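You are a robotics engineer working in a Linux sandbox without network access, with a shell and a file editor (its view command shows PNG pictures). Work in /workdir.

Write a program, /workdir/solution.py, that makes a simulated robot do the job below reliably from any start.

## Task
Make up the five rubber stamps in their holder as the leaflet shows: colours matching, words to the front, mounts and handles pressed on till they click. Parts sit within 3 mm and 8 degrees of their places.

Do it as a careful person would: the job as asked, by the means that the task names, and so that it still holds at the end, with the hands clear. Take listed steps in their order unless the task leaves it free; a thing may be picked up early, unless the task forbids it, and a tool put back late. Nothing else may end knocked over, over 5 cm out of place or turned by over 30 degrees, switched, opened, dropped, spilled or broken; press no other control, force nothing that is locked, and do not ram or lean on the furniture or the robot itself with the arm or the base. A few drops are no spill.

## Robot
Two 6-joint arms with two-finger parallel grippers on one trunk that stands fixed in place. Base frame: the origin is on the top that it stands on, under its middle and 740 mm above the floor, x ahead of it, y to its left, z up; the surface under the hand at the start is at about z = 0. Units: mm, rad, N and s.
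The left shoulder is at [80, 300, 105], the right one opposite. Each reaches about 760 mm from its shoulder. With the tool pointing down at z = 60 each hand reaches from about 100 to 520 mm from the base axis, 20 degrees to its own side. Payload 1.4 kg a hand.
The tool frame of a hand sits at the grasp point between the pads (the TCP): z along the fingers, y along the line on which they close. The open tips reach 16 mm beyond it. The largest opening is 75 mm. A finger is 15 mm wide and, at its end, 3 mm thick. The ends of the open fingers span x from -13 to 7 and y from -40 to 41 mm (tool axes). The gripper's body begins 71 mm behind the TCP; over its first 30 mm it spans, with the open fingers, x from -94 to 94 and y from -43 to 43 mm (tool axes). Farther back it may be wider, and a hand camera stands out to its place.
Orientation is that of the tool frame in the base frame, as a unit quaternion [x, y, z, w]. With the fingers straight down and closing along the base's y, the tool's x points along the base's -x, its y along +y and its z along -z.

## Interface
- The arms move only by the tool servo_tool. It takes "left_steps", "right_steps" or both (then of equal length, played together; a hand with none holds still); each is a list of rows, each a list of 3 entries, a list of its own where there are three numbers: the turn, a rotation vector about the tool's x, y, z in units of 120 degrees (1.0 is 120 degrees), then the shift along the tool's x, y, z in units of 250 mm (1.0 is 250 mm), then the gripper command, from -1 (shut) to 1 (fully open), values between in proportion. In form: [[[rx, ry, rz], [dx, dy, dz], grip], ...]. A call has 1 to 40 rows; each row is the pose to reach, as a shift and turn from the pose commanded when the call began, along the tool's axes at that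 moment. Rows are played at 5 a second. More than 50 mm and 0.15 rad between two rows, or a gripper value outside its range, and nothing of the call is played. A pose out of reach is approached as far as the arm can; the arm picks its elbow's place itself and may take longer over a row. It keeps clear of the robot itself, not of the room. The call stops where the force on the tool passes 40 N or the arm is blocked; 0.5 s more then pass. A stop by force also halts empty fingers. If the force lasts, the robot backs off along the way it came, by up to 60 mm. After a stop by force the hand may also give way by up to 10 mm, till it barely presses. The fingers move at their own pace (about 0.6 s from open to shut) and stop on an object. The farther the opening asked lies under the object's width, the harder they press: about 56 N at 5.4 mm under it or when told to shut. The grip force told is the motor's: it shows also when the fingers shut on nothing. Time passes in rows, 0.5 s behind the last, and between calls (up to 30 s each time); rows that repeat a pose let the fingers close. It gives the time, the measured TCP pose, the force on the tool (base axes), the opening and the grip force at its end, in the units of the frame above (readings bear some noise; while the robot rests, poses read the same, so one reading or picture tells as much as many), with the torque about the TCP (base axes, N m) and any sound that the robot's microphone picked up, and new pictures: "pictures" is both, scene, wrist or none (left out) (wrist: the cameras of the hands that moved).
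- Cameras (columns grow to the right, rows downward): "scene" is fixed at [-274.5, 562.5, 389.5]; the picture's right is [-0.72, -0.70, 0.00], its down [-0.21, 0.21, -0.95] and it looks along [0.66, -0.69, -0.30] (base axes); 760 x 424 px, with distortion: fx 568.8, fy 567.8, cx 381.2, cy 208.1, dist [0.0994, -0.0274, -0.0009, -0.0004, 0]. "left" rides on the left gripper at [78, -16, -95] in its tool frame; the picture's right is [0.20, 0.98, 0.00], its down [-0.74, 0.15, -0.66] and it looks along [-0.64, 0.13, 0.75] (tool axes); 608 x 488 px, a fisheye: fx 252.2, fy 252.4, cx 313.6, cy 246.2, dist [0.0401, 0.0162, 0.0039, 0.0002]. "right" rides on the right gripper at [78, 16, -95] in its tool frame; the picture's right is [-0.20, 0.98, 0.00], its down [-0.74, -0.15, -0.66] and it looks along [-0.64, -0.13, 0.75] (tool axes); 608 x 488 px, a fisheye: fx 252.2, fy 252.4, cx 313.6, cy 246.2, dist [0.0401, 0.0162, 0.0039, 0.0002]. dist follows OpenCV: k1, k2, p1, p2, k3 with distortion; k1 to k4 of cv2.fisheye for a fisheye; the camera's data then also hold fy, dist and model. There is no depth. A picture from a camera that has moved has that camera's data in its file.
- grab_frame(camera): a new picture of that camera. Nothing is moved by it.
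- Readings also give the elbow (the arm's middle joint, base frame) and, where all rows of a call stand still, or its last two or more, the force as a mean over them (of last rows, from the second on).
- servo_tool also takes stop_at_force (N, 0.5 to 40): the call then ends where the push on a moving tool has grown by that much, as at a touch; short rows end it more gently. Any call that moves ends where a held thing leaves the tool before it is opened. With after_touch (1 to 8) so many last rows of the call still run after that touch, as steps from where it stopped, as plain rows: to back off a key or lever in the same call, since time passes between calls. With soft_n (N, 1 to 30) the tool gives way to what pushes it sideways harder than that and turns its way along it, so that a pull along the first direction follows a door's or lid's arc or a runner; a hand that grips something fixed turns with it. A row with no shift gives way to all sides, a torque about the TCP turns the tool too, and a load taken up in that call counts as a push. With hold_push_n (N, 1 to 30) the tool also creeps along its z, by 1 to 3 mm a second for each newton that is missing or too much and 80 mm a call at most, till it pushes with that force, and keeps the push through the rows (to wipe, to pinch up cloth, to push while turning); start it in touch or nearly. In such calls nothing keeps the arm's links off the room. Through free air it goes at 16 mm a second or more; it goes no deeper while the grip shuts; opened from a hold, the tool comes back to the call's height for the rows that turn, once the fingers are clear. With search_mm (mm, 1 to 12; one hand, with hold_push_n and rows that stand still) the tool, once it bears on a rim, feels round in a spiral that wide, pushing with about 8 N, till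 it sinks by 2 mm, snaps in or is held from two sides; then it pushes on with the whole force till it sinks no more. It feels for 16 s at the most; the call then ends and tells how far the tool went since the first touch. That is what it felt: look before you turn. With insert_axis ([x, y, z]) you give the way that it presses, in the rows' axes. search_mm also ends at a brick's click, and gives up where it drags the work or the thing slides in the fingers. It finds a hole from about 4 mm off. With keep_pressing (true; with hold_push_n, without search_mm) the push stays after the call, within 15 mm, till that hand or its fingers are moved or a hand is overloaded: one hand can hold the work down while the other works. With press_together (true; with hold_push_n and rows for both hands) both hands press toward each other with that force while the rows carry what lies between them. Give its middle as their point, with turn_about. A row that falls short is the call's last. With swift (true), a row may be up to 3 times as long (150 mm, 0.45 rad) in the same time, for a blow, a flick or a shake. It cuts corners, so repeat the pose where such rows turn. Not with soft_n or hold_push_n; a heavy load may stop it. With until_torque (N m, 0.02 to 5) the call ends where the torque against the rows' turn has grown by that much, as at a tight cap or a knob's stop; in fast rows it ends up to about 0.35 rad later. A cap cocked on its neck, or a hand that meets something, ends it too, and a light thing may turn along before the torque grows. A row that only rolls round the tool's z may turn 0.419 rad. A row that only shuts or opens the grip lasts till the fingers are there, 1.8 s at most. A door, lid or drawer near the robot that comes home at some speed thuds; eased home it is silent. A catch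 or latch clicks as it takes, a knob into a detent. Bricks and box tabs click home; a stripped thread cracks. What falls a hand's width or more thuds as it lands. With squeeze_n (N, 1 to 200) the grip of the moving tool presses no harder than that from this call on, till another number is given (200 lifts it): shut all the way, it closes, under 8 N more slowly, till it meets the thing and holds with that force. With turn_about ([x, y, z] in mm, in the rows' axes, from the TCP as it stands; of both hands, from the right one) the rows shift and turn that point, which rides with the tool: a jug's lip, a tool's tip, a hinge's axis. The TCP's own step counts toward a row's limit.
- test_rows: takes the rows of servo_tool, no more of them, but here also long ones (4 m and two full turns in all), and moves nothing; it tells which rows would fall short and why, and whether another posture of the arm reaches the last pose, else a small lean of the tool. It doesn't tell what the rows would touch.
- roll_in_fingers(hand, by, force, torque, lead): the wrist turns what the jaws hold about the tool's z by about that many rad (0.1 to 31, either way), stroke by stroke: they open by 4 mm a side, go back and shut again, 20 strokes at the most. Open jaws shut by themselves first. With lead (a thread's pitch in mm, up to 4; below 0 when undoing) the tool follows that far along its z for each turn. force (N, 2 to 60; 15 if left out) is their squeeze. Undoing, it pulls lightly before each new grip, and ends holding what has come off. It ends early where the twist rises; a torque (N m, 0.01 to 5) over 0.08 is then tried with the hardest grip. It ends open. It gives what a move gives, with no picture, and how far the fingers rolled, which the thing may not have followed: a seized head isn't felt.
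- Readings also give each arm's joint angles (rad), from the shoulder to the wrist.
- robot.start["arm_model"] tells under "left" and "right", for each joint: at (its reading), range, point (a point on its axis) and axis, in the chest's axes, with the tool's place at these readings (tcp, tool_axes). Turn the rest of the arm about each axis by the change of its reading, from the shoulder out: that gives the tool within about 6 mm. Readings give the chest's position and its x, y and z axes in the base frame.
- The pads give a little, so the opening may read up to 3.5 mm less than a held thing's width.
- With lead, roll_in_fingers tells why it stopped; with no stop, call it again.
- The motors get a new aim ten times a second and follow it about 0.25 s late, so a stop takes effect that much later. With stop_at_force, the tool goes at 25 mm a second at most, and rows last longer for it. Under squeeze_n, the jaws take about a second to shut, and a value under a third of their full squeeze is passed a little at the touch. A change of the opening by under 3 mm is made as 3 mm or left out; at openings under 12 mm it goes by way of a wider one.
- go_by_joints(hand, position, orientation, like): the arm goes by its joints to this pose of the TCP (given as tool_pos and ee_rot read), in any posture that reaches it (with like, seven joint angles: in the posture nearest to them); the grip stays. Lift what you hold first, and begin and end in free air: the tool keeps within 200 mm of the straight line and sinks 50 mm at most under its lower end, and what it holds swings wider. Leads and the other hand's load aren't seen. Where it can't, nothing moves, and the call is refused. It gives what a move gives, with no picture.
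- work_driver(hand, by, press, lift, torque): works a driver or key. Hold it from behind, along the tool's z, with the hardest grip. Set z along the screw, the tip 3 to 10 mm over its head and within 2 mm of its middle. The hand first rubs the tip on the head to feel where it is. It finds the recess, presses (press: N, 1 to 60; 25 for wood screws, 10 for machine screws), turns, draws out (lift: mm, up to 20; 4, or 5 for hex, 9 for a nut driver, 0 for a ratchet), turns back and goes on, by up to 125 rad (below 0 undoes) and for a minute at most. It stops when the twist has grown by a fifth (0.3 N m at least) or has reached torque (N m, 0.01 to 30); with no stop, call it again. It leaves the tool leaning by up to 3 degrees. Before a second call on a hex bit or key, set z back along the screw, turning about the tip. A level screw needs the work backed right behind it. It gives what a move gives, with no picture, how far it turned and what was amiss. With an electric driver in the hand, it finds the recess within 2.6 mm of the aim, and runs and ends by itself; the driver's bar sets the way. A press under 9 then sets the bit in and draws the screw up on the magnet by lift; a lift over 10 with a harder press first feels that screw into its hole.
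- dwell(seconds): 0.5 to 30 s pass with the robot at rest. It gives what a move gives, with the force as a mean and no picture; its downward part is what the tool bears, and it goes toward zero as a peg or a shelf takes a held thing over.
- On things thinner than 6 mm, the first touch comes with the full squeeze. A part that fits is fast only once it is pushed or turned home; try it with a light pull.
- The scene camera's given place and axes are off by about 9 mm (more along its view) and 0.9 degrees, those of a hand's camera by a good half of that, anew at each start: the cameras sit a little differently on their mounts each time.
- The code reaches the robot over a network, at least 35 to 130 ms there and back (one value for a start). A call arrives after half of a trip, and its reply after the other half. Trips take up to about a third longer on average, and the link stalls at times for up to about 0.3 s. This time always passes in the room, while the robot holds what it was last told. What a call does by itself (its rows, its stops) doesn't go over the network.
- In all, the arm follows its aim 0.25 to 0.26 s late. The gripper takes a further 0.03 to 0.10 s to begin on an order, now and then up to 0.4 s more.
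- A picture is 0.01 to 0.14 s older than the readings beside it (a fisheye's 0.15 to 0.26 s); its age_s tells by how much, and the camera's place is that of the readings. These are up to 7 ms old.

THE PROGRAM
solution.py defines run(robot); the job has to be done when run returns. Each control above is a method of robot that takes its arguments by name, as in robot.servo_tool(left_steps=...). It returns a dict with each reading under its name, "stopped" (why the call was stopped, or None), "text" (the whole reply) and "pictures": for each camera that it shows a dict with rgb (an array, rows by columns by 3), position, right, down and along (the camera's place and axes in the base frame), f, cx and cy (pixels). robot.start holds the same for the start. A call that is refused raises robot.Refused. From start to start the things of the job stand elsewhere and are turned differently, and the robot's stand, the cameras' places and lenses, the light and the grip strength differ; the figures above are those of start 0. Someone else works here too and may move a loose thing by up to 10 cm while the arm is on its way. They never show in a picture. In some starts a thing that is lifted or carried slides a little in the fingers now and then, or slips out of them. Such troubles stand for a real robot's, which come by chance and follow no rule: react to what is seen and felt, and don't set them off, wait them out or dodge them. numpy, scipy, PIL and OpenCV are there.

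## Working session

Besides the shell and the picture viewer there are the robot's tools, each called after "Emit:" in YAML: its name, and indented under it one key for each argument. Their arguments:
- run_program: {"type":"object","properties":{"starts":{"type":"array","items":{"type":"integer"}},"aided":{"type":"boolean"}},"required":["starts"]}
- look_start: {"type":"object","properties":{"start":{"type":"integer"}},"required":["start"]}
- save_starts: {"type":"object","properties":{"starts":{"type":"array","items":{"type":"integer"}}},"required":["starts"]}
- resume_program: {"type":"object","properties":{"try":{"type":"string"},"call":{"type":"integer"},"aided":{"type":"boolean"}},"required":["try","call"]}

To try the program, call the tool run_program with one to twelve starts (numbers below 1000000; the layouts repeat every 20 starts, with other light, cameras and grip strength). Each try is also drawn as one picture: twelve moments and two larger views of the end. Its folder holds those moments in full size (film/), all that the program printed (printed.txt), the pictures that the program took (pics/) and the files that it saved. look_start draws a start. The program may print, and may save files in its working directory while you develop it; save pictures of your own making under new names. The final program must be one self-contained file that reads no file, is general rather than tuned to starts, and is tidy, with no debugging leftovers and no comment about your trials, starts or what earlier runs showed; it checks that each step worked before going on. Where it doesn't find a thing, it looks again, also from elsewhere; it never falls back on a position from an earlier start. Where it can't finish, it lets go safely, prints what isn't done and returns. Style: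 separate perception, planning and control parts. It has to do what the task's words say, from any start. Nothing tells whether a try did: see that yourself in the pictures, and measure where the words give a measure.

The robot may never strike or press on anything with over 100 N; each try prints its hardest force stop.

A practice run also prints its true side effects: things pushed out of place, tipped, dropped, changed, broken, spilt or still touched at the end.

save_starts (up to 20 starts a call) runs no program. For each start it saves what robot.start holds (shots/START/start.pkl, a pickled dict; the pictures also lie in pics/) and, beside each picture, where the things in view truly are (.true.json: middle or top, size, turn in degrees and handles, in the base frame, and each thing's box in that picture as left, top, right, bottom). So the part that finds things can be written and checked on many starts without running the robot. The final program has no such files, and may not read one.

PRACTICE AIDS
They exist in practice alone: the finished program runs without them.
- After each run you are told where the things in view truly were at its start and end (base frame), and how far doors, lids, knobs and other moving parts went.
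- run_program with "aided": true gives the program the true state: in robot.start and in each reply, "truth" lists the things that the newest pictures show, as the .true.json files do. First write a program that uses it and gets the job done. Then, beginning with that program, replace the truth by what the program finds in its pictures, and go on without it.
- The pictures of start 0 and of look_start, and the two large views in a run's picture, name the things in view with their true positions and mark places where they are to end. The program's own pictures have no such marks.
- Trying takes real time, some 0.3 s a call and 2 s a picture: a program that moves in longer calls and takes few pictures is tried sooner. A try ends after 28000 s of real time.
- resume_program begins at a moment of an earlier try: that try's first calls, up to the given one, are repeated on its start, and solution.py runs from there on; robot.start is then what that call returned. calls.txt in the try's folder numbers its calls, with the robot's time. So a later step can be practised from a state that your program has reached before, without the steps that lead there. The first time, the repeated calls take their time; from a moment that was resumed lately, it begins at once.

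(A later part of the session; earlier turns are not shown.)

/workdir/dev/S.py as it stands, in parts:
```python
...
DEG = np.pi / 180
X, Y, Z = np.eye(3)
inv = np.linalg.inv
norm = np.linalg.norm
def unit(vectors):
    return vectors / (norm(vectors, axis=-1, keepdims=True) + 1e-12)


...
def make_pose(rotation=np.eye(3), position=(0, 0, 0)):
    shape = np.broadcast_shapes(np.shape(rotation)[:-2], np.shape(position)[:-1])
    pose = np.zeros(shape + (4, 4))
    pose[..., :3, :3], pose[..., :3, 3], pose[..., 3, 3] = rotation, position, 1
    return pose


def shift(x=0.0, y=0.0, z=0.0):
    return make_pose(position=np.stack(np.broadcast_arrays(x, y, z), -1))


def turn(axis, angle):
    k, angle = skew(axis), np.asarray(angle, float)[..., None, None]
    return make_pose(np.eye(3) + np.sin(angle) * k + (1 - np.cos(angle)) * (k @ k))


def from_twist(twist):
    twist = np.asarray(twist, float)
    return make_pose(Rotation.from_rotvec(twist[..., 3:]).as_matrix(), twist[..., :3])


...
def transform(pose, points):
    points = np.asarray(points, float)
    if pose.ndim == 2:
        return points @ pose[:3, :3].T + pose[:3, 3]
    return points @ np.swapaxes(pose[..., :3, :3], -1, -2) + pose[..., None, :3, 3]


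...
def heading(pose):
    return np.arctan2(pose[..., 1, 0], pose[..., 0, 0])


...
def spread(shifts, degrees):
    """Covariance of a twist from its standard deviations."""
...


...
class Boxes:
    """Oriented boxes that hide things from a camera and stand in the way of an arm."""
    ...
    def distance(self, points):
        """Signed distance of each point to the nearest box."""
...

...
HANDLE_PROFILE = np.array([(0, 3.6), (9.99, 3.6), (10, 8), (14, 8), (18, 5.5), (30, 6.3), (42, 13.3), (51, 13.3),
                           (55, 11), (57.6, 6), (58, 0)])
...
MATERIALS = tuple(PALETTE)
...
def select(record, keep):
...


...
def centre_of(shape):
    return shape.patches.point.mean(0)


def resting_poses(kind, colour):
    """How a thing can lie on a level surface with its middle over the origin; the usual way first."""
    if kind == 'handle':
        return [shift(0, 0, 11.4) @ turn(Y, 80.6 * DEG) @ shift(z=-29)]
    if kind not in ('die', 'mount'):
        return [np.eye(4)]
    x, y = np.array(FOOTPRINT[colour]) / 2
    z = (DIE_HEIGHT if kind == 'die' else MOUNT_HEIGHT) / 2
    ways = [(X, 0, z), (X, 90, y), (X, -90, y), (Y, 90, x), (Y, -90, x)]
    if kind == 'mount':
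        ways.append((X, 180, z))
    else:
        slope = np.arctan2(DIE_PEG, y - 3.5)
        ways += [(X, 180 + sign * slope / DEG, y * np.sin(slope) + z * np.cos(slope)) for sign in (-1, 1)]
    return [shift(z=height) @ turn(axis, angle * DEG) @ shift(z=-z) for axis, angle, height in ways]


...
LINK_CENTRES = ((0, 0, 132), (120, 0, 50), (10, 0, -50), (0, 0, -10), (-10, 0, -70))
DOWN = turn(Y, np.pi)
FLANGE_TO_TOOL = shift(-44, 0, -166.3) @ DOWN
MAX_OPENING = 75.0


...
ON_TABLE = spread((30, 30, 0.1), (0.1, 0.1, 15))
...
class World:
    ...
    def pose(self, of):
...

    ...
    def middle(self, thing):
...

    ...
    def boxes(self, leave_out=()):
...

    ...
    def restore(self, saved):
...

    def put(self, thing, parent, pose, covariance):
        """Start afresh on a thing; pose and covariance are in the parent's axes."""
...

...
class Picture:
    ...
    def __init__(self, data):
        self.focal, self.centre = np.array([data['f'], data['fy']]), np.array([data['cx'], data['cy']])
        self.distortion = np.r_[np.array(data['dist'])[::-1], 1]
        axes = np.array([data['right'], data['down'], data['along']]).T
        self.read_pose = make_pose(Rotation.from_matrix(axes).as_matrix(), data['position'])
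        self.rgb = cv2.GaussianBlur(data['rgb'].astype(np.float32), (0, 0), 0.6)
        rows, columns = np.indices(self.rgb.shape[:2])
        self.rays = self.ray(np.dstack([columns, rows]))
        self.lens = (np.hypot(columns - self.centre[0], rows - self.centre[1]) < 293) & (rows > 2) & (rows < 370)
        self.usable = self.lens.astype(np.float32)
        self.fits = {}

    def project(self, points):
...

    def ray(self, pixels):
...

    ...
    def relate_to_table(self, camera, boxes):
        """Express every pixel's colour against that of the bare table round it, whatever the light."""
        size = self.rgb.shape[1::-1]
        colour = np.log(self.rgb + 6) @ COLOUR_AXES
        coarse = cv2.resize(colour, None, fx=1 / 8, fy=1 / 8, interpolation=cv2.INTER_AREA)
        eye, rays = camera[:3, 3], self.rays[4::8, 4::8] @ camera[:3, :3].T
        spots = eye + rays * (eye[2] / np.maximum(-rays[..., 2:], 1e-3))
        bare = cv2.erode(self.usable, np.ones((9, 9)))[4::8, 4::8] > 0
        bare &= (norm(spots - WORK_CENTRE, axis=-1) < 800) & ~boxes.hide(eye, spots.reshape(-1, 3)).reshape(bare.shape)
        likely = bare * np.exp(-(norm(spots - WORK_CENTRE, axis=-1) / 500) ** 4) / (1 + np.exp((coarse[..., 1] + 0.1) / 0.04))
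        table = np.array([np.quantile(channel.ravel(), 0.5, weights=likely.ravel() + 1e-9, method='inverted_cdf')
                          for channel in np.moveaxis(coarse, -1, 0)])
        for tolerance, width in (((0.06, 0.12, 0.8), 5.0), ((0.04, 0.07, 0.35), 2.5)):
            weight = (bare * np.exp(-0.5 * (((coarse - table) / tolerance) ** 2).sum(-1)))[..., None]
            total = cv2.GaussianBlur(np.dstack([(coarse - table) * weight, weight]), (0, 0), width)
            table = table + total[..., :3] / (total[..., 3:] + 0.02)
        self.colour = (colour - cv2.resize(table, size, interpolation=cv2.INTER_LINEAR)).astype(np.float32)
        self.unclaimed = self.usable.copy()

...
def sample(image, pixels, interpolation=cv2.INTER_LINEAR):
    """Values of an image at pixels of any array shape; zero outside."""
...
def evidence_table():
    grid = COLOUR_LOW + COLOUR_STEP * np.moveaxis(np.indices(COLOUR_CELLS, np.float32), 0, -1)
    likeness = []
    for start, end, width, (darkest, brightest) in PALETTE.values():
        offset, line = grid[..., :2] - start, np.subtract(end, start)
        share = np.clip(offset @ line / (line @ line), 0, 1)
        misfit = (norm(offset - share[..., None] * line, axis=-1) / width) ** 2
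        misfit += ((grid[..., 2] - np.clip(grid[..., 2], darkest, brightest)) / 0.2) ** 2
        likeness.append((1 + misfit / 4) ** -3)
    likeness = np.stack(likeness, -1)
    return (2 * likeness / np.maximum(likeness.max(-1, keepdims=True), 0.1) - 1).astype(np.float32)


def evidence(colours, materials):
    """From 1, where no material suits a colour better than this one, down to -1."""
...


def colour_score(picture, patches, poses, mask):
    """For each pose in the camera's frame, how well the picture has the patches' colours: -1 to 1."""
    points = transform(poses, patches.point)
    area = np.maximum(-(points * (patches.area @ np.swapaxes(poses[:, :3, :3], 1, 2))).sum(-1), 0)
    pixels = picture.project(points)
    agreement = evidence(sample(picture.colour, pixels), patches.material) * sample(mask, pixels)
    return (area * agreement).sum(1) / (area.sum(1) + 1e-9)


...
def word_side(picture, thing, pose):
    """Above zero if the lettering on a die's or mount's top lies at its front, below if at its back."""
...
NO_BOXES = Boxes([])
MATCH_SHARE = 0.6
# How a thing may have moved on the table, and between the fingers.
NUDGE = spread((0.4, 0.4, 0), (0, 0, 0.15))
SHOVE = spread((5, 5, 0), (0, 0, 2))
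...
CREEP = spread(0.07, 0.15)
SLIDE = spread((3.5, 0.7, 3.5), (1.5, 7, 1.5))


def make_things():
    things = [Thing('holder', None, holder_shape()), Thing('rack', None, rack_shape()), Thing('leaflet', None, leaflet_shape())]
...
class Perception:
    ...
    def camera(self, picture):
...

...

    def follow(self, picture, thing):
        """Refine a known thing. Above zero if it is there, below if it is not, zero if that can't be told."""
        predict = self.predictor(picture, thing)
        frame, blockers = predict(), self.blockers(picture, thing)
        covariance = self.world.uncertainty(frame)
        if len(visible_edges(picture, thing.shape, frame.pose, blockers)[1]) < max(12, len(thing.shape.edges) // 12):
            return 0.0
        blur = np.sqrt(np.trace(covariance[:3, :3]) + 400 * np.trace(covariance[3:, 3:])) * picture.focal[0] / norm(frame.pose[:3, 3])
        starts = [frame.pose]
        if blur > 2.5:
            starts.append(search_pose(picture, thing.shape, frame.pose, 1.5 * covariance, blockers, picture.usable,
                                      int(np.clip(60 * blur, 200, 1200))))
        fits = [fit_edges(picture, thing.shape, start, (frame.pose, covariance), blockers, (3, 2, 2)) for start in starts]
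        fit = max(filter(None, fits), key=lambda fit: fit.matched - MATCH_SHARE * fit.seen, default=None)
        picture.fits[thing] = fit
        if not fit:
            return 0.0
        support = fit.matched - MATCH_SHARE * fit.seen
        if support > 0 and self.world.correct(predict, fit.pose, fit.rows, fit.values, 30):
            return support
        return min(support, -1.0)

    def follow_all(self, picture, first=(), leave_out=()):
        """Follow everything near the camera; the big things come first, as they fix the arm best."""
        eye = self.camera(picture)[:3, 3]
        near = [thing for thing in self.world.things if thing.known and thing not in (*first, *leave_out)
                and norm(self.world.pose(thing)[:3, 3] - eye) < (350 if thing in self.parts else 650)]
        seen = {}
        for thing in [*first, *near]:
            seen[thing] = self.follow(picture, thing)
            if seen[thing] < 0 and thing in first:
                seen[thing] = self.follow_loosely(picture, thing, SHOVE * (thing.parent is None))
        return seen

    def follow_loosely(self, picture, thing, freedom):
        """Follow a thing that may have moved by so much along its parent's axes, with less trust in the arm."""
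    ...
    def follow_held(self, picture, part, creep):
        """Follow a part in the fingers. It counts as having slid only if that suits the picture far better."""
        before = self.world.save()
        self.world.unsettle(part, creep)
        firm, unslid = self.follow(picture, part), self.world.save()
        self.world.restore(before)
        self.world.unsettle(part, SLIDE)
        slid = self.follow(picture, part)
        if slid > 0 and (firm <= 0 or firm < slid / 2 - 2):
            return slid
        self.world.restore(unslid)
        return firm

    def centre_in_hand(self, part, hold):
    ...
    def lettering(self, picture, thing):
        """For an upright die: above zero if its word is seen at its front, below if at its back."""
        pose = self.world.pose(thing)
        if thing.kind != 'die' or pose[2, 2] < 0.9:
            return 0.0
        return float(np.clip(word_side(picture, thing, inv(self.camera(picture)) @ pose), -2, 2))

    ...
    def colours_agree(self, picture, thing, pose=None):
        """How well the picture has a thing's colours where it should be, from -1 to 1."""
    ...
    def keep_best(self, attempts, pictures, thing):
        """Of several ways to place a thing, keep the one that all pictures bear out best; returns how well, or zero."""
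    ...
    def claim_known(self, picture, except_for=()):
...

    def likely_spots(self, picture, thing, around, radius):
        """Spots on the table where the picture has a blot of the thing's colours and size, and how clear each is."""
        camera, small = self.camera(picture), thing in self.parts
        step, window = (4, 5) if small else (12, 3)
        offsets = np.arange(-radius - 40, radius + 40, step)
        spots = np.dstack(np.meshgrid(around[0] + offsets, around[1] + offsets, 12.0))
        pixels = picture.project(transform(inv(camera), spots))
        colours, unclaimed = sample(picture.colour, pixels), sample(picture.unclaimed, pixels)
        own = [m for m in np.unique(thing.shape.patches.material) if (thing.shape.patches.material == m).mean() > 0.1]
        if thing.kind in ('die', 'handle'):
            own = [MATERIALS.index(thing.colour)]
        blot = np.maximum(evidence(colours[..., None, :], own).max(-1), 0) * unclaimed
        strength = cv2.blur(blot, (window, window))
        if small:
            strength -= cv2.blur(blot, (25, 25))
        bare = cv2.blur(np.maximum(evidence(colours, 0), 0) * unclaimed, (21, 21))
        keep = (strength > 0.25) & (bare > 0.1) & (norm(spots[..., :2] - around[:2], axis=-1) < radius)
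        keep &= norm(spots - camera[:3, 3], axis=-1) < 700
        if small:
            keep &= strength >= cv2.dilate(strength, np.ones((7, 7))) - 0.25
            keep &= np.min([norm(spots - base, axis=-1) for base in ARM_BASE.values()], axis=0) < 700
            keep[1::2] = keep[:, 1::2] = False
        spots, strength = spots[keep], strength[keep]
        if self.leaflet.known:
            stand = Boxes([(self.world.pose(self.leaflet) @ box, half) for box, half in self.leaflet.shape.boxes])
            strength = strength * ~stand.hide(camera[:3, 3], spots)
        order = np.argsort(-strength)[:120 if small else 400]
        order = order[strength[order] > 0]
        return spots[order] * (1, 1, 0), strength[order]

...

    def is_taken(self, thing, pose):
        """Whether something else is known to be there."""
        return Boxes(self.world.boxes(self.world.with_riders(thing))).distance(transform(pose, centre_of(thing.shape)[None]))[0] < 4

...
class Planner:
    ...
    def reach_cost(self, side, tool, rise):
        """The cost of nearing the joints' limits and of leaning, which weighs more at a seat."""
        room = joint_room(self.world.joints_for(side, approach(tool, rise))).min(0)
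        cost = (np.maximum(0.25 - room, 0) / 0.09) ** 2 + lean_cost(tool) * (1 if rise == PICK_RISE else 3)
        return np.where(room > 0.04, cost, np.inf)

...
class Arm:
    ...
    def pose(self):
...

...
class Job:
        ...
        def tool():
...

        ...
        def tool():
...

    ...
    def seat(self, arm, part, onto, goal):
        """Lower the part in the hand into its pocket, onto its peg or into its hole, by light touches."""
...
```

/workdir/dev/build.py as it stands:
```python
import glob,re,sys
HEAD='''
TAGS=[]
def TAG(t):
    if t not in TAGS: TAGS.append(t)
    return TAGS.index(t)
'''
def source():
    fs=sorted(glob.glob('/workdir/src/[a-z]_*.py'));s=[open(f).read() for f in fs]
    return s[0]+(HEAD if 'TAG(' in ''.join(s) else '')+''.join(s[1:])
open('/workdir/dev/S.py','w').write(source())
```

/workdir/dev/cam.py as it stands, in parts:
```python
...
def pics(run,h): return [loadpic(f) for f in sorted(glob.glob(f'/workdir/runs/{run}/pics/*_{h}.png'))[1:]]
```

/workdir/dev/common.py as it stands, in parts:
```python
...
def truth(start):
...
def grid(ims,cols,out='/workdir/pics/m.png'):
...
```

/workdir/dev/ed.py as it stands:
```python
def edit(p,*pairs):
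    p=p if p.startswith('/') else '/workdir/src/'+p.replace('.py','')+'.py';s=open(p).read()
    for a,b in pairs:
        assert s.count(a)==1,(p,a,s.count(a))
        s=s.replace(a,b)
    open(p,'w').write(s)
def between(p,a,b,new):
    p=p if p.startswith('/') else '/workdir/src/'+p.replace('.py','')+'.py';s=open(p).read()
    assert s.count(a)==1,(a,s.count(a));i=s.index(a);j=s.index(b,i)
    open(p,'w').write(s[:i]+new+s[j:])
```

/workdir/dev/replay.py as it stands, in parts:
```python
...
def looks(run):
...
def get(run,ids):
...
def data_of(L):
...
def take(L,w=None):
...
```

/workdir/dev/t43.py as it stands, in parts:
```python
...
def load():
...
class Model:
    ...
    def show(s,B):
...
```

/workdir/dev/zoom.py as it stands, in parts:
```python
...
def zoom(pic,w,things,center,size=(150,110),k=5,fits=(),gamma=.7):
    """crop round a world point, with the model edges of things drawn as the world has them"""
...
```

View /workdir/pics/m.png

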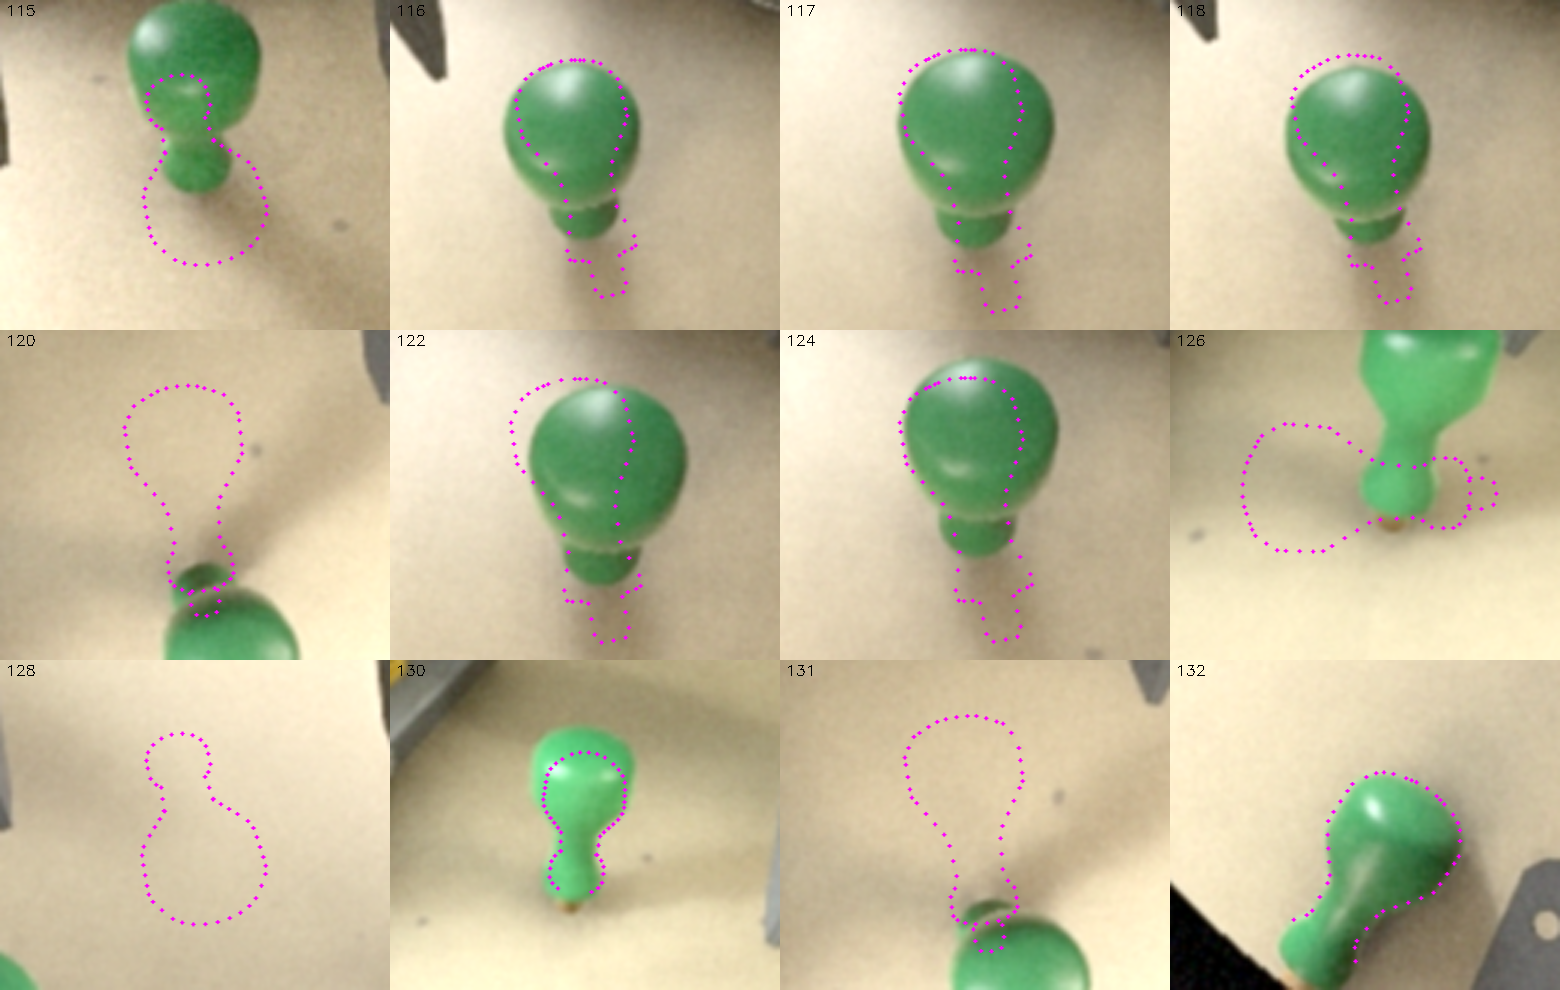

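```bash
cd /workdir/dev; export OMP_NUM_THREADS=1; cat > t59.py <<'E'
from common import *
import re
for f in sorted(glob.glob('/workdir/runs/%s*/log.txt'%sys.argv[1])):
    s=int(f.split('start')[1].split('/')[0]);tr=truth(s);seen=set();out=[];picks=0
    for l in open(f):
        if l.startswith('=='): name=' '.join(l.split()[1:3]);picks=0
        elif ' pick ' in l: picks+=1
        elif l.startswith('  grip ') and name not in seen:
            seen.add(name);P=np.fromstring(l.split('[')[1].split(']')[0],sep=' ')
            T=tr[name][:2,3] if name in tr else tr['lying'][1][:2] if 'lying' in tr else P[:2]
            d=norm(P[:2]-T)
            if d>22 or picks>1: out.append('%s d%.0f picks%d'%(name,d,picks))
    print(s,out)
E
python t59.py 023; python t59.py 019; grep -h 'slipped' ../runs/0[12]*/log.txt | sort | uniq -c; grep -B3 'SETBACK white handle it has' ../runs/023_start3/log.txt | cut -c1-200; grep -B3 'SETBACK white mount' ../runs/023_start5/log.txt | cut -c1-200; cat ../runs/023_start5/calls.txt | head -5
```

```text
10 []
12 []
13 []
15 []
16 []
17 []
2 []
3 []
4 []
5 []
6 []
9 []
0 ['blue die d49 picks1', 'green handle d65 picks1']
1 []
19 ['blue mount d1 picks2', 'yellow handle d275 picks1']
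7 ['green handle d22 picks1']
      1   !! SETBACK yellow die it slipped out of the fingers
  look 107 r pick H:58/81 hw:42/53 R:61/63 L:5/16 dg:17/19 dy:20/21 mg:59/63 my:63/77 mw:74/79 hg:39/41 hy:56/58
  grip right [ 398. -227.   59.] lean 7 w 26.6 hold [ 0.8  0.2 53. ] room 0.41
  look 108 r grip hw:30/58 H:60/90 R:41/42 L:4/18 dg:16/16 dy:19/21 mr:40/44 mg:69/72 my:68/77 mw:70/71 hr:28/28 hg:46/54 hy:45/52
  !! SETBACK white handle it has moved
    before [ 1.6  2.2 42.   0.2 -0.2  0.1] after [ 2.1  2.3 41.6  0.2  0.  -0.6] inhand [-0.   0.3  1.5  0.   0.2 -0.6] w 33.1
  look 84 r check_hold<check_hold mw:38/39 H:56/99 R:78/84 L:11/13 dr:18/18 dg:15/19 mr:74/85 mg:77/89 my:83/91 hg:20/26 hy:40/52 hw:43/52
    before [ 0.1  0.8  8.   0.   0.2 -0.1] after [ 0.3  0.9  8.  -0.1  0.2 -0. ] inhand [-0.1  0.2  1.6 -0.1  0.1 -0.6] w 33.1
  !! SETBACK white mount the holder is not where it was
--
    before [-0.2 -0.3 41.6  0.6  0.1  0.1] after [-0.5  0.1 41.4  0.8  0.1 -0. ] inhand [-0.1  0.8 -0.2  0.4  0.1 -0.4] w 33.1
  look 90 r check_hold<check_hold mw:38/39 H:52/99 R:80/82 L:11/14 dr:17/18 dg:16/19 mr:76/86 mg:74/89 my:80/91 hg:19/26 hy:39/52 hw:41/52
    before [-0.6  0.5  8.8  0.1 -0.   0.2] after [ 0.4  0.2  8.8  0.2 -0.1 -0.1] inhand [-0.1  0.8 -0.2  0.4 -0.  -0.3] w 33.1
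  !! SETBACK white mount the holder is not where it was
1 2.3 s servo_tool
2 3.8 s servo_tool
3 5.6 s servo_tool
4 6.8 s servo_tool
5 7.8 s dwell
```

```bash
cd /workdir/dev; python -c "
import cv2,numpy as np
a=cv2.imread('/workdir/runs/023_start5/v084.jpg');b=cv2.imread('/workdir/runs/023_start3/v108.jpg')
cv2.imwrite('/workdir/pics/m.png',np.hstack([a[:,200:1000],b[:,200:1000]]))"
```

```text
(no output)
```

View /workdir/pics/m.png

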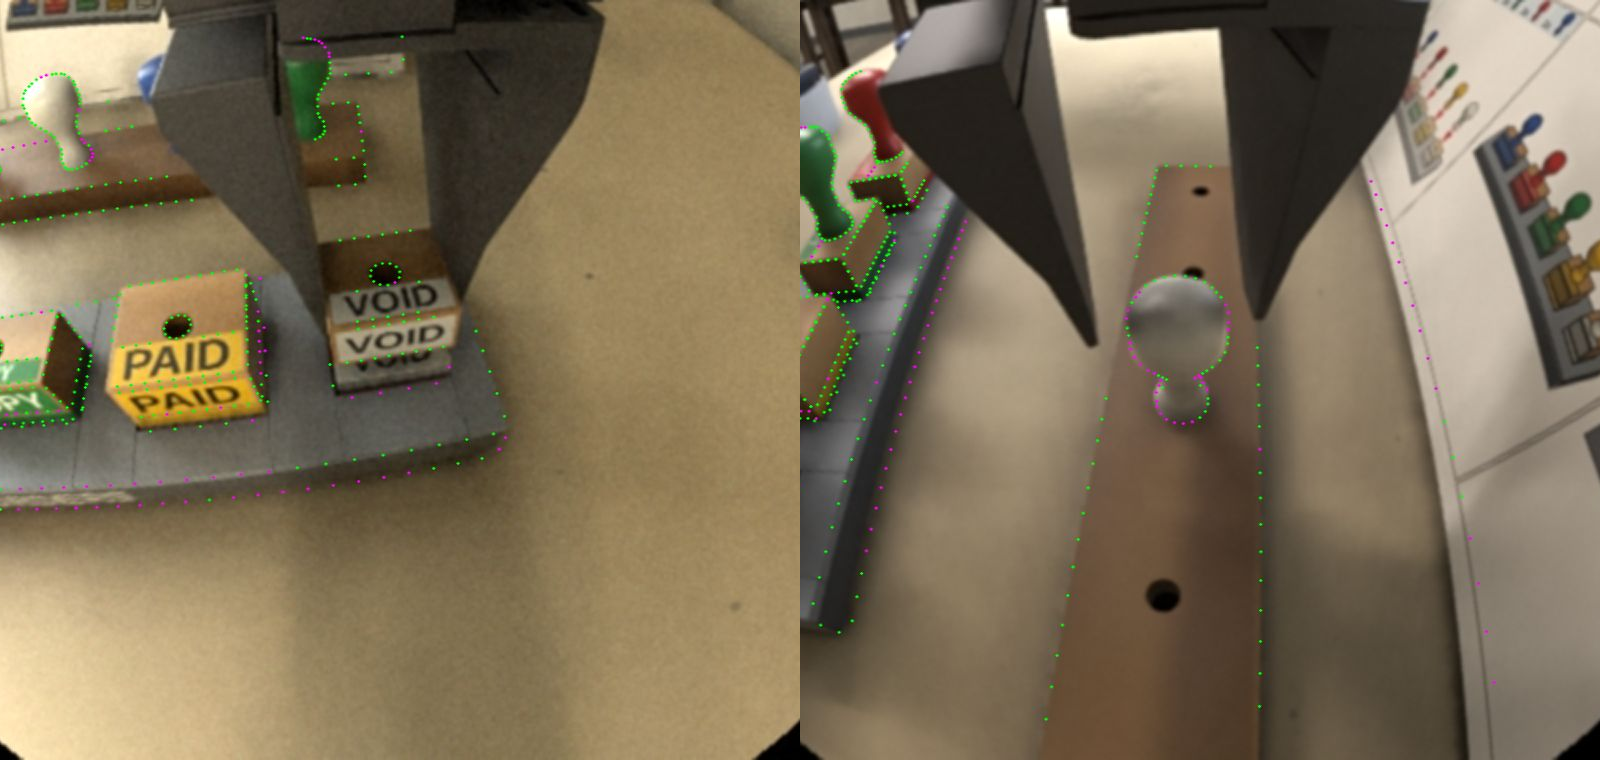

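```bash
cd /workdir/dev; export OMP_NUM_THREADS=1; cat > t60.py <<'E'
from replay import *
from collections import defaultdict
D=defaultdict(list)
for run in sys.argv[1:]:
    for L in looks(run):
        if L['tag'] not in('grip','check_hold<check_hold','check_seated') or (run,L['i']) >('023_start5',114) and run=='023_start5' or run=='023_start10' and L['i']>90: continue
        w,P,by,pic=take(L);t=by[L['part']]
        if not t.known: continue
        P.follow(pic,by['holder']);s=P.follow(pic,t);f=pic.fits.get(t)
        ca=P.colours_agree(pic,t);tw=P.colours_agree(pic,t,w.pose(t)@turn(Z,np.pi))
        ws=word_side(pic,t,inv(P.camera(pic))@w.pose(t)) if t.kind!='handle' else 0
        D[t.kind,t.colour=='white',L['tag'][:10]].append((f.matched/f.seen if f else 1,ca,ca-tw,ws,P.colours_agree(pic,by['holder'])))
pickle.dump(dict(D),open('/tmp/t60_%s.pkl'%sys.argv[1],'wb'))
E
python t60.py 023_start3 023_start5 023_start10 & python t60.py 023_start12 023_start15 023_start16; wait; python - <<'E'
import pickle,numpy as np
np.set_printoptions(precision=2,suppress=True,linewidth=200)
A,B=[pickle.load(open('/tmp/t60_023_start%d.pkl'%s,'rb')) for s in(3,12)]
for k in sorted(A):
    v=np.array(A[k]+B.get(k,[]));print(k,len(v),*[n+' '+str(np.quantile(v[:,i],[0,.1,.5])) for i,n in enumerate(['edge','col','twin','word','hold'])])
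E
```

```text
('die', False, 'check_hold') 71 edge [0.7 0.9 1. ] col [0.59 0.83 0.92] twin [-0.08 -0.05  0.  ] word [-0.18  0.9   1.67] hold [0.04 0.33 0.51]
('die', False, 'check_seat') 24 edge [0.6  0.75 0.95] col [0.74 0.85 0.89] twin [-0.05 -0.    0.  ] word [1.33 1.48 2.09] hold [0.45 0.49 0.63]
('die', False, 'grip') 34 edge [0.62 0.95 0.98] col [-0.02  0.83  0.99] twin [-0.06 -0.02  0.  ] word [0.49 1.07 1.83] hold [0.   0.   0.07]
('die', True, 'check_hold') 19 edge [0.91 0.94 1.  ] col [0.17 0.39 0.69] twin [-0.16 -0.13 -0.05] word [1.22 1.4  2.29] hold [0.09 0.19 0.27]
('die', True, 'check_seat') 6 edge [0.71 0.82 0.98] col [0.86 0.87 0.88] twin [-0. -0. -0.] word [2.09 2.23 2.59] hold [0.29 0.36 0.48]
('die', True, 'grip') 9 edge [0.83 0.84 0.97] col [0.42 0.44 0.91] twin [-0.1  -0.08 -0.05] word [2.21 2.35 2.76] hold [0.   0.   0.07]
('handle', False, 'check_hold') 45 edge [0.62 0.68 0.84] col [0.57 0.7  0.83] twin [-0. -0.  0.] word [0. 0. 0.] hold [0.16 0.25 0.38]
('handle', False, 'check_seat') 19 edge [0.67 0.73 0.83] col [0.8  0.89 0.96] twin [-0. -0.  0.] word [0. 0. 0.] hold [0.3  0.33 0.42]
('handle', False, 'grip') 21 edge [0.55 0.69 0.78] col [0.33 0.76 0.96] twin [-0. -0.  0.] word [0. 0. 0.] hold [0.08 0.11 0.18]
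('handle', True, 'check_hold') 8 edge [0.74 0.76 0.82] col [0.41 0.44 0.61] twin [-0. -0.  0.] word [0. 0. 0.] hold [0.27 0.31 0.41]
('handle', True, 'check_seat') 4 edge [0.83 0.84 0.89] col [0.96 0.96 0.97] twin [-0. -0.  0.] word [0. 0. 0.] hold [0.32 0.34 0.41]
('handle', True, 'grip') 5 edge [0.53 0.55 0.73] col [0.13 0.15 0.93] twin [-0. -0. -0.] word [0. 0. 0.] hold [0.14 0.17 0.2 ]
('mount', False, 'check_hold') 53 edge [0.76 0.82 0.92] col [-0.18  0.06  0.66] twin [0.05 0.6  1.11] word [-0.09  0.67  1.53] hold [0.07 0.22 0.32]
('mount', False, 'check_seat') 24 edge [0.64 0.81 0.92] col [0.4  0.56 0.88] twin [1.02 1.09 1.39] word [1.43 1.73 2.38] hold [0.31 0.35 0.52]
('mount', False, 'grip') 29 edge [0.78 0.84 0.9 ] col [0.14 0.61 0.85] twin [0.34 0.93 1.34] word [1.2  1.45 2.09] hold [-0.03 -0.    0.06]
('mount', True, 'check_hold') 18 edge [0.7  0.79 0.97] col [-0.78 -0.25  0.46] twin [-0.08  0.17  1.08] word [1.46 1.66 1.93] hold [0.13 0.19 0.27]
('mount', True, 'check_seat') 6 edge [0.83 0.88 0.97] col [0.69 0.73 0.86] twin [0.88 0.95 1.25] word [2.37 2.43 2.52] hold [0.2  0.23 0.35]
('mount', True, 'grip') 8 edge [0.81 0.83 0.96] col [-0.18  0.37  0.86] twin [0.55 0.68 1.21] word [2.18 2.36 2.65] hold [-0.01 -0.    0.01]
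```

```bash
cd /workdir/dev; export OMP_NUM_THREADS=1; cp -r ../src /tmp/src_before_fallen; python - <<'E'
from ed import *
edit('b_shapes',
("""        return [shift(0, 0, 11.4) @ turn(Y, 80.6 * DEG) @ shift(z=-29)]
""","""        return [shift(0, 0, 11.4) @ turn(Y, 80.6 * DEG) @ shift(z=-29), np.eye(4), shift(z=HANDLE_PROFILE[-1, 0]) @ DOWN]
"""))
edit('a_geometry',("""def from_twist(twist):""","""DOWN = turn(Y, np.pi)


def from_twist(twist):"""))
edit('c_kinematics',("DOWN = turn(Y, np.pi)\n",""))
edit('e_vision',
("""        self.rays = self.ray(np.dstack([columns, rows]))
""","""        self.coarse_rays = self.ray(np.dstack([columns, rows])[4::8, 4::8])
"""),
("self.rays[4::8, 4::8] @","self.coarse_rays @"),
('''def colour_score(picture, patches, poses, mask):
    """For each pose in the camera's frame, how well the picture has the patches' colours: -1 to 1."""
    points = transform(poses, patches.point)
    area = np.maximum(-(points * (patches.area @ np.swapaxes(poses[:, :3, :3], 1, 2))).sum(-1), 0)
    pixels = picture.project(points)
    agreement = evidence(sample(picture.colour, pixels), patches.material) * sample(mask, pixels)
    return (area * agreement).sum(1) / (area.sum(1) + 1e-9)
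''','''def colour_areas(picture, patches, poses, mask):
    """For each pose in the camera's frame: the area in sight, and how much more of it has the patches' colours than has not."""
    points = transform(poses, patches.point)
    area = np.maximum(-(unit(points) * (patches.area @ np.swapaxes(poses[:, :3, :3], 1, 2))).sum(-1), 0)
    pixels = picture.project(points)
    agreement = evidence(sample(picture.colour, pixels), patches.material) * sample(mask, pixels)
    return area.sum(1), (area * agreement).sum(1)


def colour_score(picture, patches, poses, mask):
    """The same as a share, from -1 to 1."""
    area, agreeing = colour_areas(picture, patches, poses, mask)
    return agreeing / (area + 1e-9)


def likeness(colours, thing):
    """How much each colour is like the main ones of a thing, from 0 to 1."""
    materials, counts = np.unique(thing.shape.patches.material, return_counts=True)
    own = [MATERIALS.index(thing.colour)] if thing.kind in ('die', 'handle') else materials[counts > 0.1 * counts.sum()]
    return np.maximum(evidence(colours[..., None, :], own).max(-1), 0)
'''),
("    likeness = []\n","    suits = []\n"),("likeness.append((1","suits.append((1"),
("""    likeness = np.stack(likeness, -1)
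    return (2 * likeness / np.maximum(likeness.max(-1, keepdims=True), 0.1) - 1).astype(np.float32)""",
"""    suits = np.stack(suits, -1)
    return (2 * suits / np.maximum(suits.max(-1, keepdims=True), 0.1) - 1).astype(np.float32)"""))
edit('f_perception',
("MATCH_SHARE = 0.6\n","# The share of a thing's edges that has to be found; in deep shadow fewer of them show.\nMATCH_SHARE, DIM_SHARE = 0.6, 0.45\n"),
("SLIDE = spread((3.5, 0.7, 3.5), (1.5, 7, 1.5))\n","SLIDE = spread((3.5, 0.7, 3.5), (1.5, 7, 1.5))\nPOCKET_SHIFT = spread((0.6, 0.6, 0), (0, 0, 0.6))\nTUMBLE = spread(3.5, 7)\n"),
("def follow(self, picture, thing):","def follow(self, picture, thing, share=MATCH_SHARE):"),
("        support = fit.matched - MATCH_SHARE * fit.seen\n","        support = fit.matched - share * fit.seen\n"),
("""                seen[thing] = self.follow_loosely(picture, thing, SHOVE * (thing.parent is None))
""","""                seen[thing] = self.follow_loosely(picture, thing, SHOVE * (thing.parent is None))
            if seen[thing] < 0 and thing in first and thing.sure:
                seen[thing] = self.follow(picture, thing, DIM_SHARE)
"""),
("""        self.world.restore(unslid)
        return firm
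""","""        self.world.restore(unslid)
        return firm if firm >= 0 else self.follow(picture, part, DIM_SHARE)
"""),
('''"""For an upright die: above zero''','''"""For an upright die or mount: above zero'''),
("if thing.kind != 'die' or pose[2, 2] < 0.9:","if thing.kind not in ('die', 'mount') or pose[2, 2] < 0.9:"),
("""        own = [m for m in np.unique(thing.shape.patches.material) if (thing.shape.patches.material == m).mean() > 0.1]
        if thing.kind in ('die', 'handle'):
            own = [MATERIALS.index(thing.colour)]
        blot = np.maximum(evidence(colours[..., None, :], own).max(-1), 0) * unclaimed
""","""        blot = likeness(colours, thing) * unclaimed
"""),
("""    def is_taken(self""",'''    def likely_centres(self, part, pictures, around):
        """Points near a spot, just over the table or a known thing, that have the part's colours in all the pictures."""
        offsets = np.arange(-200, 201, 5.0)
        points = np.stack(np.meshgrid(around[0] + offsets, around[1] + offsets, np.arange(6, 90, 6.0)), -1).reshape(-1, 3)
        strength = np.zeros(len(points))
        for picture in pictures:
            blot = likeness(picture.colour, part) * picture.unclaimed
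            blot = cv2.GaussianBlur(blot, (0, 0), 6) - cv2.GaussianBlur(blot, (0, 0), 40)
            strength += sample(blot, picture.project(transform(inv(self.camera(picture)), points)))
        points, centres = points[np.argsort(-strength)[:1500]], []
        room = np.minimum(Boxes(self.world.boxes([part])).distance(points), points[:, 2])
        for point in points[(room > 2) & (room < 40)]:
            gaps = norm(np.reshape(centres, (-1, 3)) - point, axis=1)
            if len(centres) < 24 and (gaps > 6.5).all() and (gaps < 40).sum() < 9:
                centres.append(point)
        return np.reshape(centres, (-1, 3))

    def likely_tumbles(self, part, pictures, centres):
        """The poses round these centres, any way up, in which the part best covers its colours in all the pictures."""
        views = [(picture, inv(self.camera(picture))) for picture in pictures]
        patches = select(part.shape.patches, slice(None, None, 1 + len(part.shape.patches.point) // 90))
        to_origin, round_part = shift(*-centre_of(part.shape)), part.kind == 'handle'
        marks = 20 * (Z[None] if round_part else np.eye(3))

        def rate(poses):
            return np.concatenate([sum(colour_areas(picture, patches, to_camera @ some @ to_origin, picture.unclaimed)[1]
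                                       for picture, to_camera in views) for some in np.array_split(poses, 1 + len(poses) // 2000)])

        def best_unlike(poses, count, apart):
            scores, points, chosen = rate(poses), transform(poses, marks), []
            while len(chosen) < count and np.isfinite(scores).any():
                chosen.append(scores.argmax())
                scores[norm(points - points[chosen[-1]], axis=-1).max(1) < apart] = -np.inf
            return poses[chosen]

        bearing, tilt, roll = (grid.ravel() * DEG for grid in np.meshgrid(
            np.arange(0, 360, 20), np.arange(0, 181, 22.5), 0 if round_part else np.arange(0, 360, 30)))
        turns = turn(Z, bearing) @ turn(Y, tilt) @ turn(Z, roll)
        poses = best_unlike((make_pose(position=centres)[:, None] @ turns).reshape(-1, 4, 4), 40, 12)
        random, steps = np.random.default_rng(0), np.r_[3, 3, 3, np.array([9, 9, 9 * (not round_part)]) * DEG]
        for size in (1.0, 0.7, 0.5, 0.3):
            variants = poses[:, None] @ from_twist(np.r_[np.zeros((1, 6)), random.normal(size=(49, 6)) * steps * size])
            poses = variants[np.arange(len(poses)), rate(variants.reshape(-1, 4, 4)).reshape(len(poses), -1).argmax(1)]
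        return best_unlike(poses, 12, 7) @ to_origin

    def find_fallen(self, part, pictures, around):
        """Search close pictures for a part that may lie anyhow, also on or against other things."""
        for picture in pictures:
            self.claim_known(picture, [part])
        centres = self.likely_centres(part, pictures, around)
        poses = list(self.likely_tumbles(part, pictures, centres)) if len(centres) else []
        poses += [pose @ turn(Z, np.pi) for pose in poses[:4] if part.kind != 'handle']

        def attempt(pose):
            self.world.put(part, None, pose, TUMBLE)
            return any(self.follow(picture, part) > 0 for picture in pictures[::-1])

        return self.keep_best([partial(attempt, pose) for pose in poses], pictures, part)

    def is_taken(self'''))
edit('g_planning',
('''        """The cost of nearing the joints' limits and of leaning, which weighs more at a seat."""
''','''        """The cost of nearing the joints' limits and of leaning, which weighs more at a seat."""
        if len(tool) > 1 and tool.size > 1e5:
            return np.concatenate([self.reach_cost(side, some, rise) for some in np.array_split(tool, 2)])
'''))
E
python build.py; cat > t61.py <<'E'
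from zoom import *
U=np.array([1,1,1,DEG,DEG,DEG]);ims=[]
for a in sys.argv[1:]:
    run,ids=a.split(':');ids=list(map(int,ids.split(',')));Ls=get(run,ids);t0=time.time()
    w,P,by=restore(Ls[ids[0]]);t=by[Ls[ids[0]]['part']];around=w.middle(t);pics=[]
    w.put(t,None,w.pose(t),ON_TABLE)
    for i in ids:
        pics.append(P.take(Ls[i]['side'],data_of(Ls[i]),Ls[i]['width']));P.follow_all(pics[-1],[by['holder']],[t])
    r=P.find_fallen(t,pics,around);M=w.pose(t)
    print(a,t.name,'%.0f'%r,t.outcomes,w.middle(t).round(),'tilt %.0f'%np.degrees(np.arccos(M[2,2])),'head %.0f'%(heading(M)/DEG),['%d/%d'%(p.fits[t].matched,p.fits[t].seen) if (P.follow(p,t),p.fits.get(t))[1] else None for p in pics],'%.0fs'%(time.time()-t0),flush=True)
    for p in pics[:2]: P.camera(p);ims.append(zoom(p,w,[t],w.middle(t),(130,110),3))
grid(ims,4)
E
grep -A8 'slipped' ../runs/019_start7/log.txt | cut -c1-100; grep -n -A12 '== yellow handle' ../runs/019_start19/log.txt | grep 'look' | cut -c1-60 | head -14
```

```text
  !! SETBACK yellow die it slipped out of the fingers
== yellow die call 216 t 392 real 259
  look 40 r view<locate H:126/134 R:80/80 L:15/19 db:14/19 dr:33/55 dg:33/50 mg:30/34 my:40/50 mw:61
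  !! SETBACK yellow die no hand can take it
== yellow die call 219 t 0 real 261
  look 41 r view<locate H:123/130 dy:21/32 R:82/82 L:18/23 dr:42/43 dg:36/38 mg:41/49 my:45/49 mw:66
  !! SETBACK yellow die no hand can take it
== yellow die call 223 t 0 real 265
  look 42 r view<locate H:127/130 dy:22/32 R:81/81 L:17/22 dr:34/43 dg:36/38 mg:42/51 my:43/49 mw:53
417-  look 148 r pick H:25/39 hy:41/58 R:113/113 L:13/38 my:
419-  look 149 r grip hy:50/58 H:19/30 R:97/97 L:11/29 hw:52
421-  look 150 r check_hold<check_hold hy:31/34 H:110/129 R:
423-  look 151 r check_hold<check_hold hy:24/34 H:103/131 R:
440-  look 155 r view<locate H:66/71 R:93/93 L:3/16 mr:65/74
447-  look 156 r pick H:62/78 hw:53/56 R:86/86 L:15/30 dr:20
449-  look 157 r grip hw:47/58 H:37/82 R:82/82 L:13/24 db:17
451-  look 158 r check_hold<check_hold hw:22/34 H:82/118 R:1
453-  look 159 r check_hold<check_hold hw:21/34 H:84/104 R:9
491-END real 1012 calls 1036 looks 169
```

```bash
cd /workdir/dev; export OMP_NUM_THREADS=1; sed -n '400,447p' ../runs/019_start19/log.txt | grep -v '^     ' | cut -c1-70 | sed -n '1,40p' | grep -E 'look|==|SETB' | tr '\n' ';' | cut -c1-1500; echo; python t61.py 019_start7:40,41 023_start10:92,93 023_start5:118,119 023_start5:116,126
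```

```text
  look 142 r check_seated H:66/76 hg:14/28 R:116/118 L:3/16 my:31/73 m;  look 143 r view<check_seated H:121/146 hg:29/48 R:64/106 L:10/15 db:;== green handle call 890 t 0 real 839;  look 144 r press_again H:129/147 R:80/80 L:10/16 dr:12/22 dw:14/18 m;  look 145 r grip hg:21/44 H:112/145 R:62/62 L:9/22 db:17/19 dr:10/22 ;  !! SETBACK green handle it has moved;== green handle call 902 t 1665 real 845;  look 146 r press_again H:123/142 R:85/85 L:10/18 dr:10/20 dw:12/15 m;  look 147 r grip hg:23/58 H:118/144 R:61/61 L:8/21 db:14/19 dr:10/22 ;  !! SETBACK green handle it has moved;== yellow handle call 914 t 1680 real 852;  look 148 r pick H:25/39 hy:41/58 R:113/113 L:13/38 my:10/29 mw:31/31;  look 149 r grip hy:50/58 H:19/30 R:97/97 L:11/29 hw:52/58;  look 150 r check_hold<check_hold hy:31/34 H:110/129 R:78/78 L:9/15 d;  look 151 r check_hold<check_hold hy:24/34 H:103/131 R:67/67 L:8/12 d;  look 152 r check_seated H:112/139 hy:16/58 R:96/96 L:6/21 dr:10/21 m;  look 153 r view<check_seated H:108/137 hy:20/45 R:121/121 L:20/43 db;  look 154 l view<check_seated H:65/81 hy:12/39 R:103/103 L:12/18 mr:1;  !! SETBACK yellow handle it is not in its place;== yellow handle call 953 t 0 real 885;  look 155 r view<locate H:66/71 R:93/93 L:3/16 mr:65/74 mg:8/49 my:26;  !! SETBACK yellow handle the arm does not get there;== yellow handle call 959 t 1762 real 892;  !! SETBACK yellow handle there is no clear path;== yellow handle call 959 t 1762 real 900;  !! SETBACK yellow handle there is no cl

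019_start7:40,41 yellow die 61 [61, 38, 17, 26, 19, 40, 10, 3, 50, 11, 37, 17, 38, 61, -5, 6] [ 280. -328.   21.] tilt 8 head -93 ['43/45', '36/37'] 6s
023_start10:92,93 red handle 25 [6, 1, 9, 19, 7, -2, -1, -21, -11, 25, 3, 5] [ 282. -150.   45.] tilt 48 head -178 ['37/56', '41/46'] 6s
023_start5:118,119 green handle 39 [39, 39, -5, -6, 6, -8, -8, 3, 5, -5, -8, -6] [ 185. -197.   33.] tilt 1 head 123 ['28/45', '53/53'] 7s
023_start5:116,126 green handle 55 [53, -4, 55, -3, -2, -2, 1, 51, -14, 2, -7, -30] [ 186. -195.   33.] tilt 0 head -114 ['46/49', '54/54'] 7s
```

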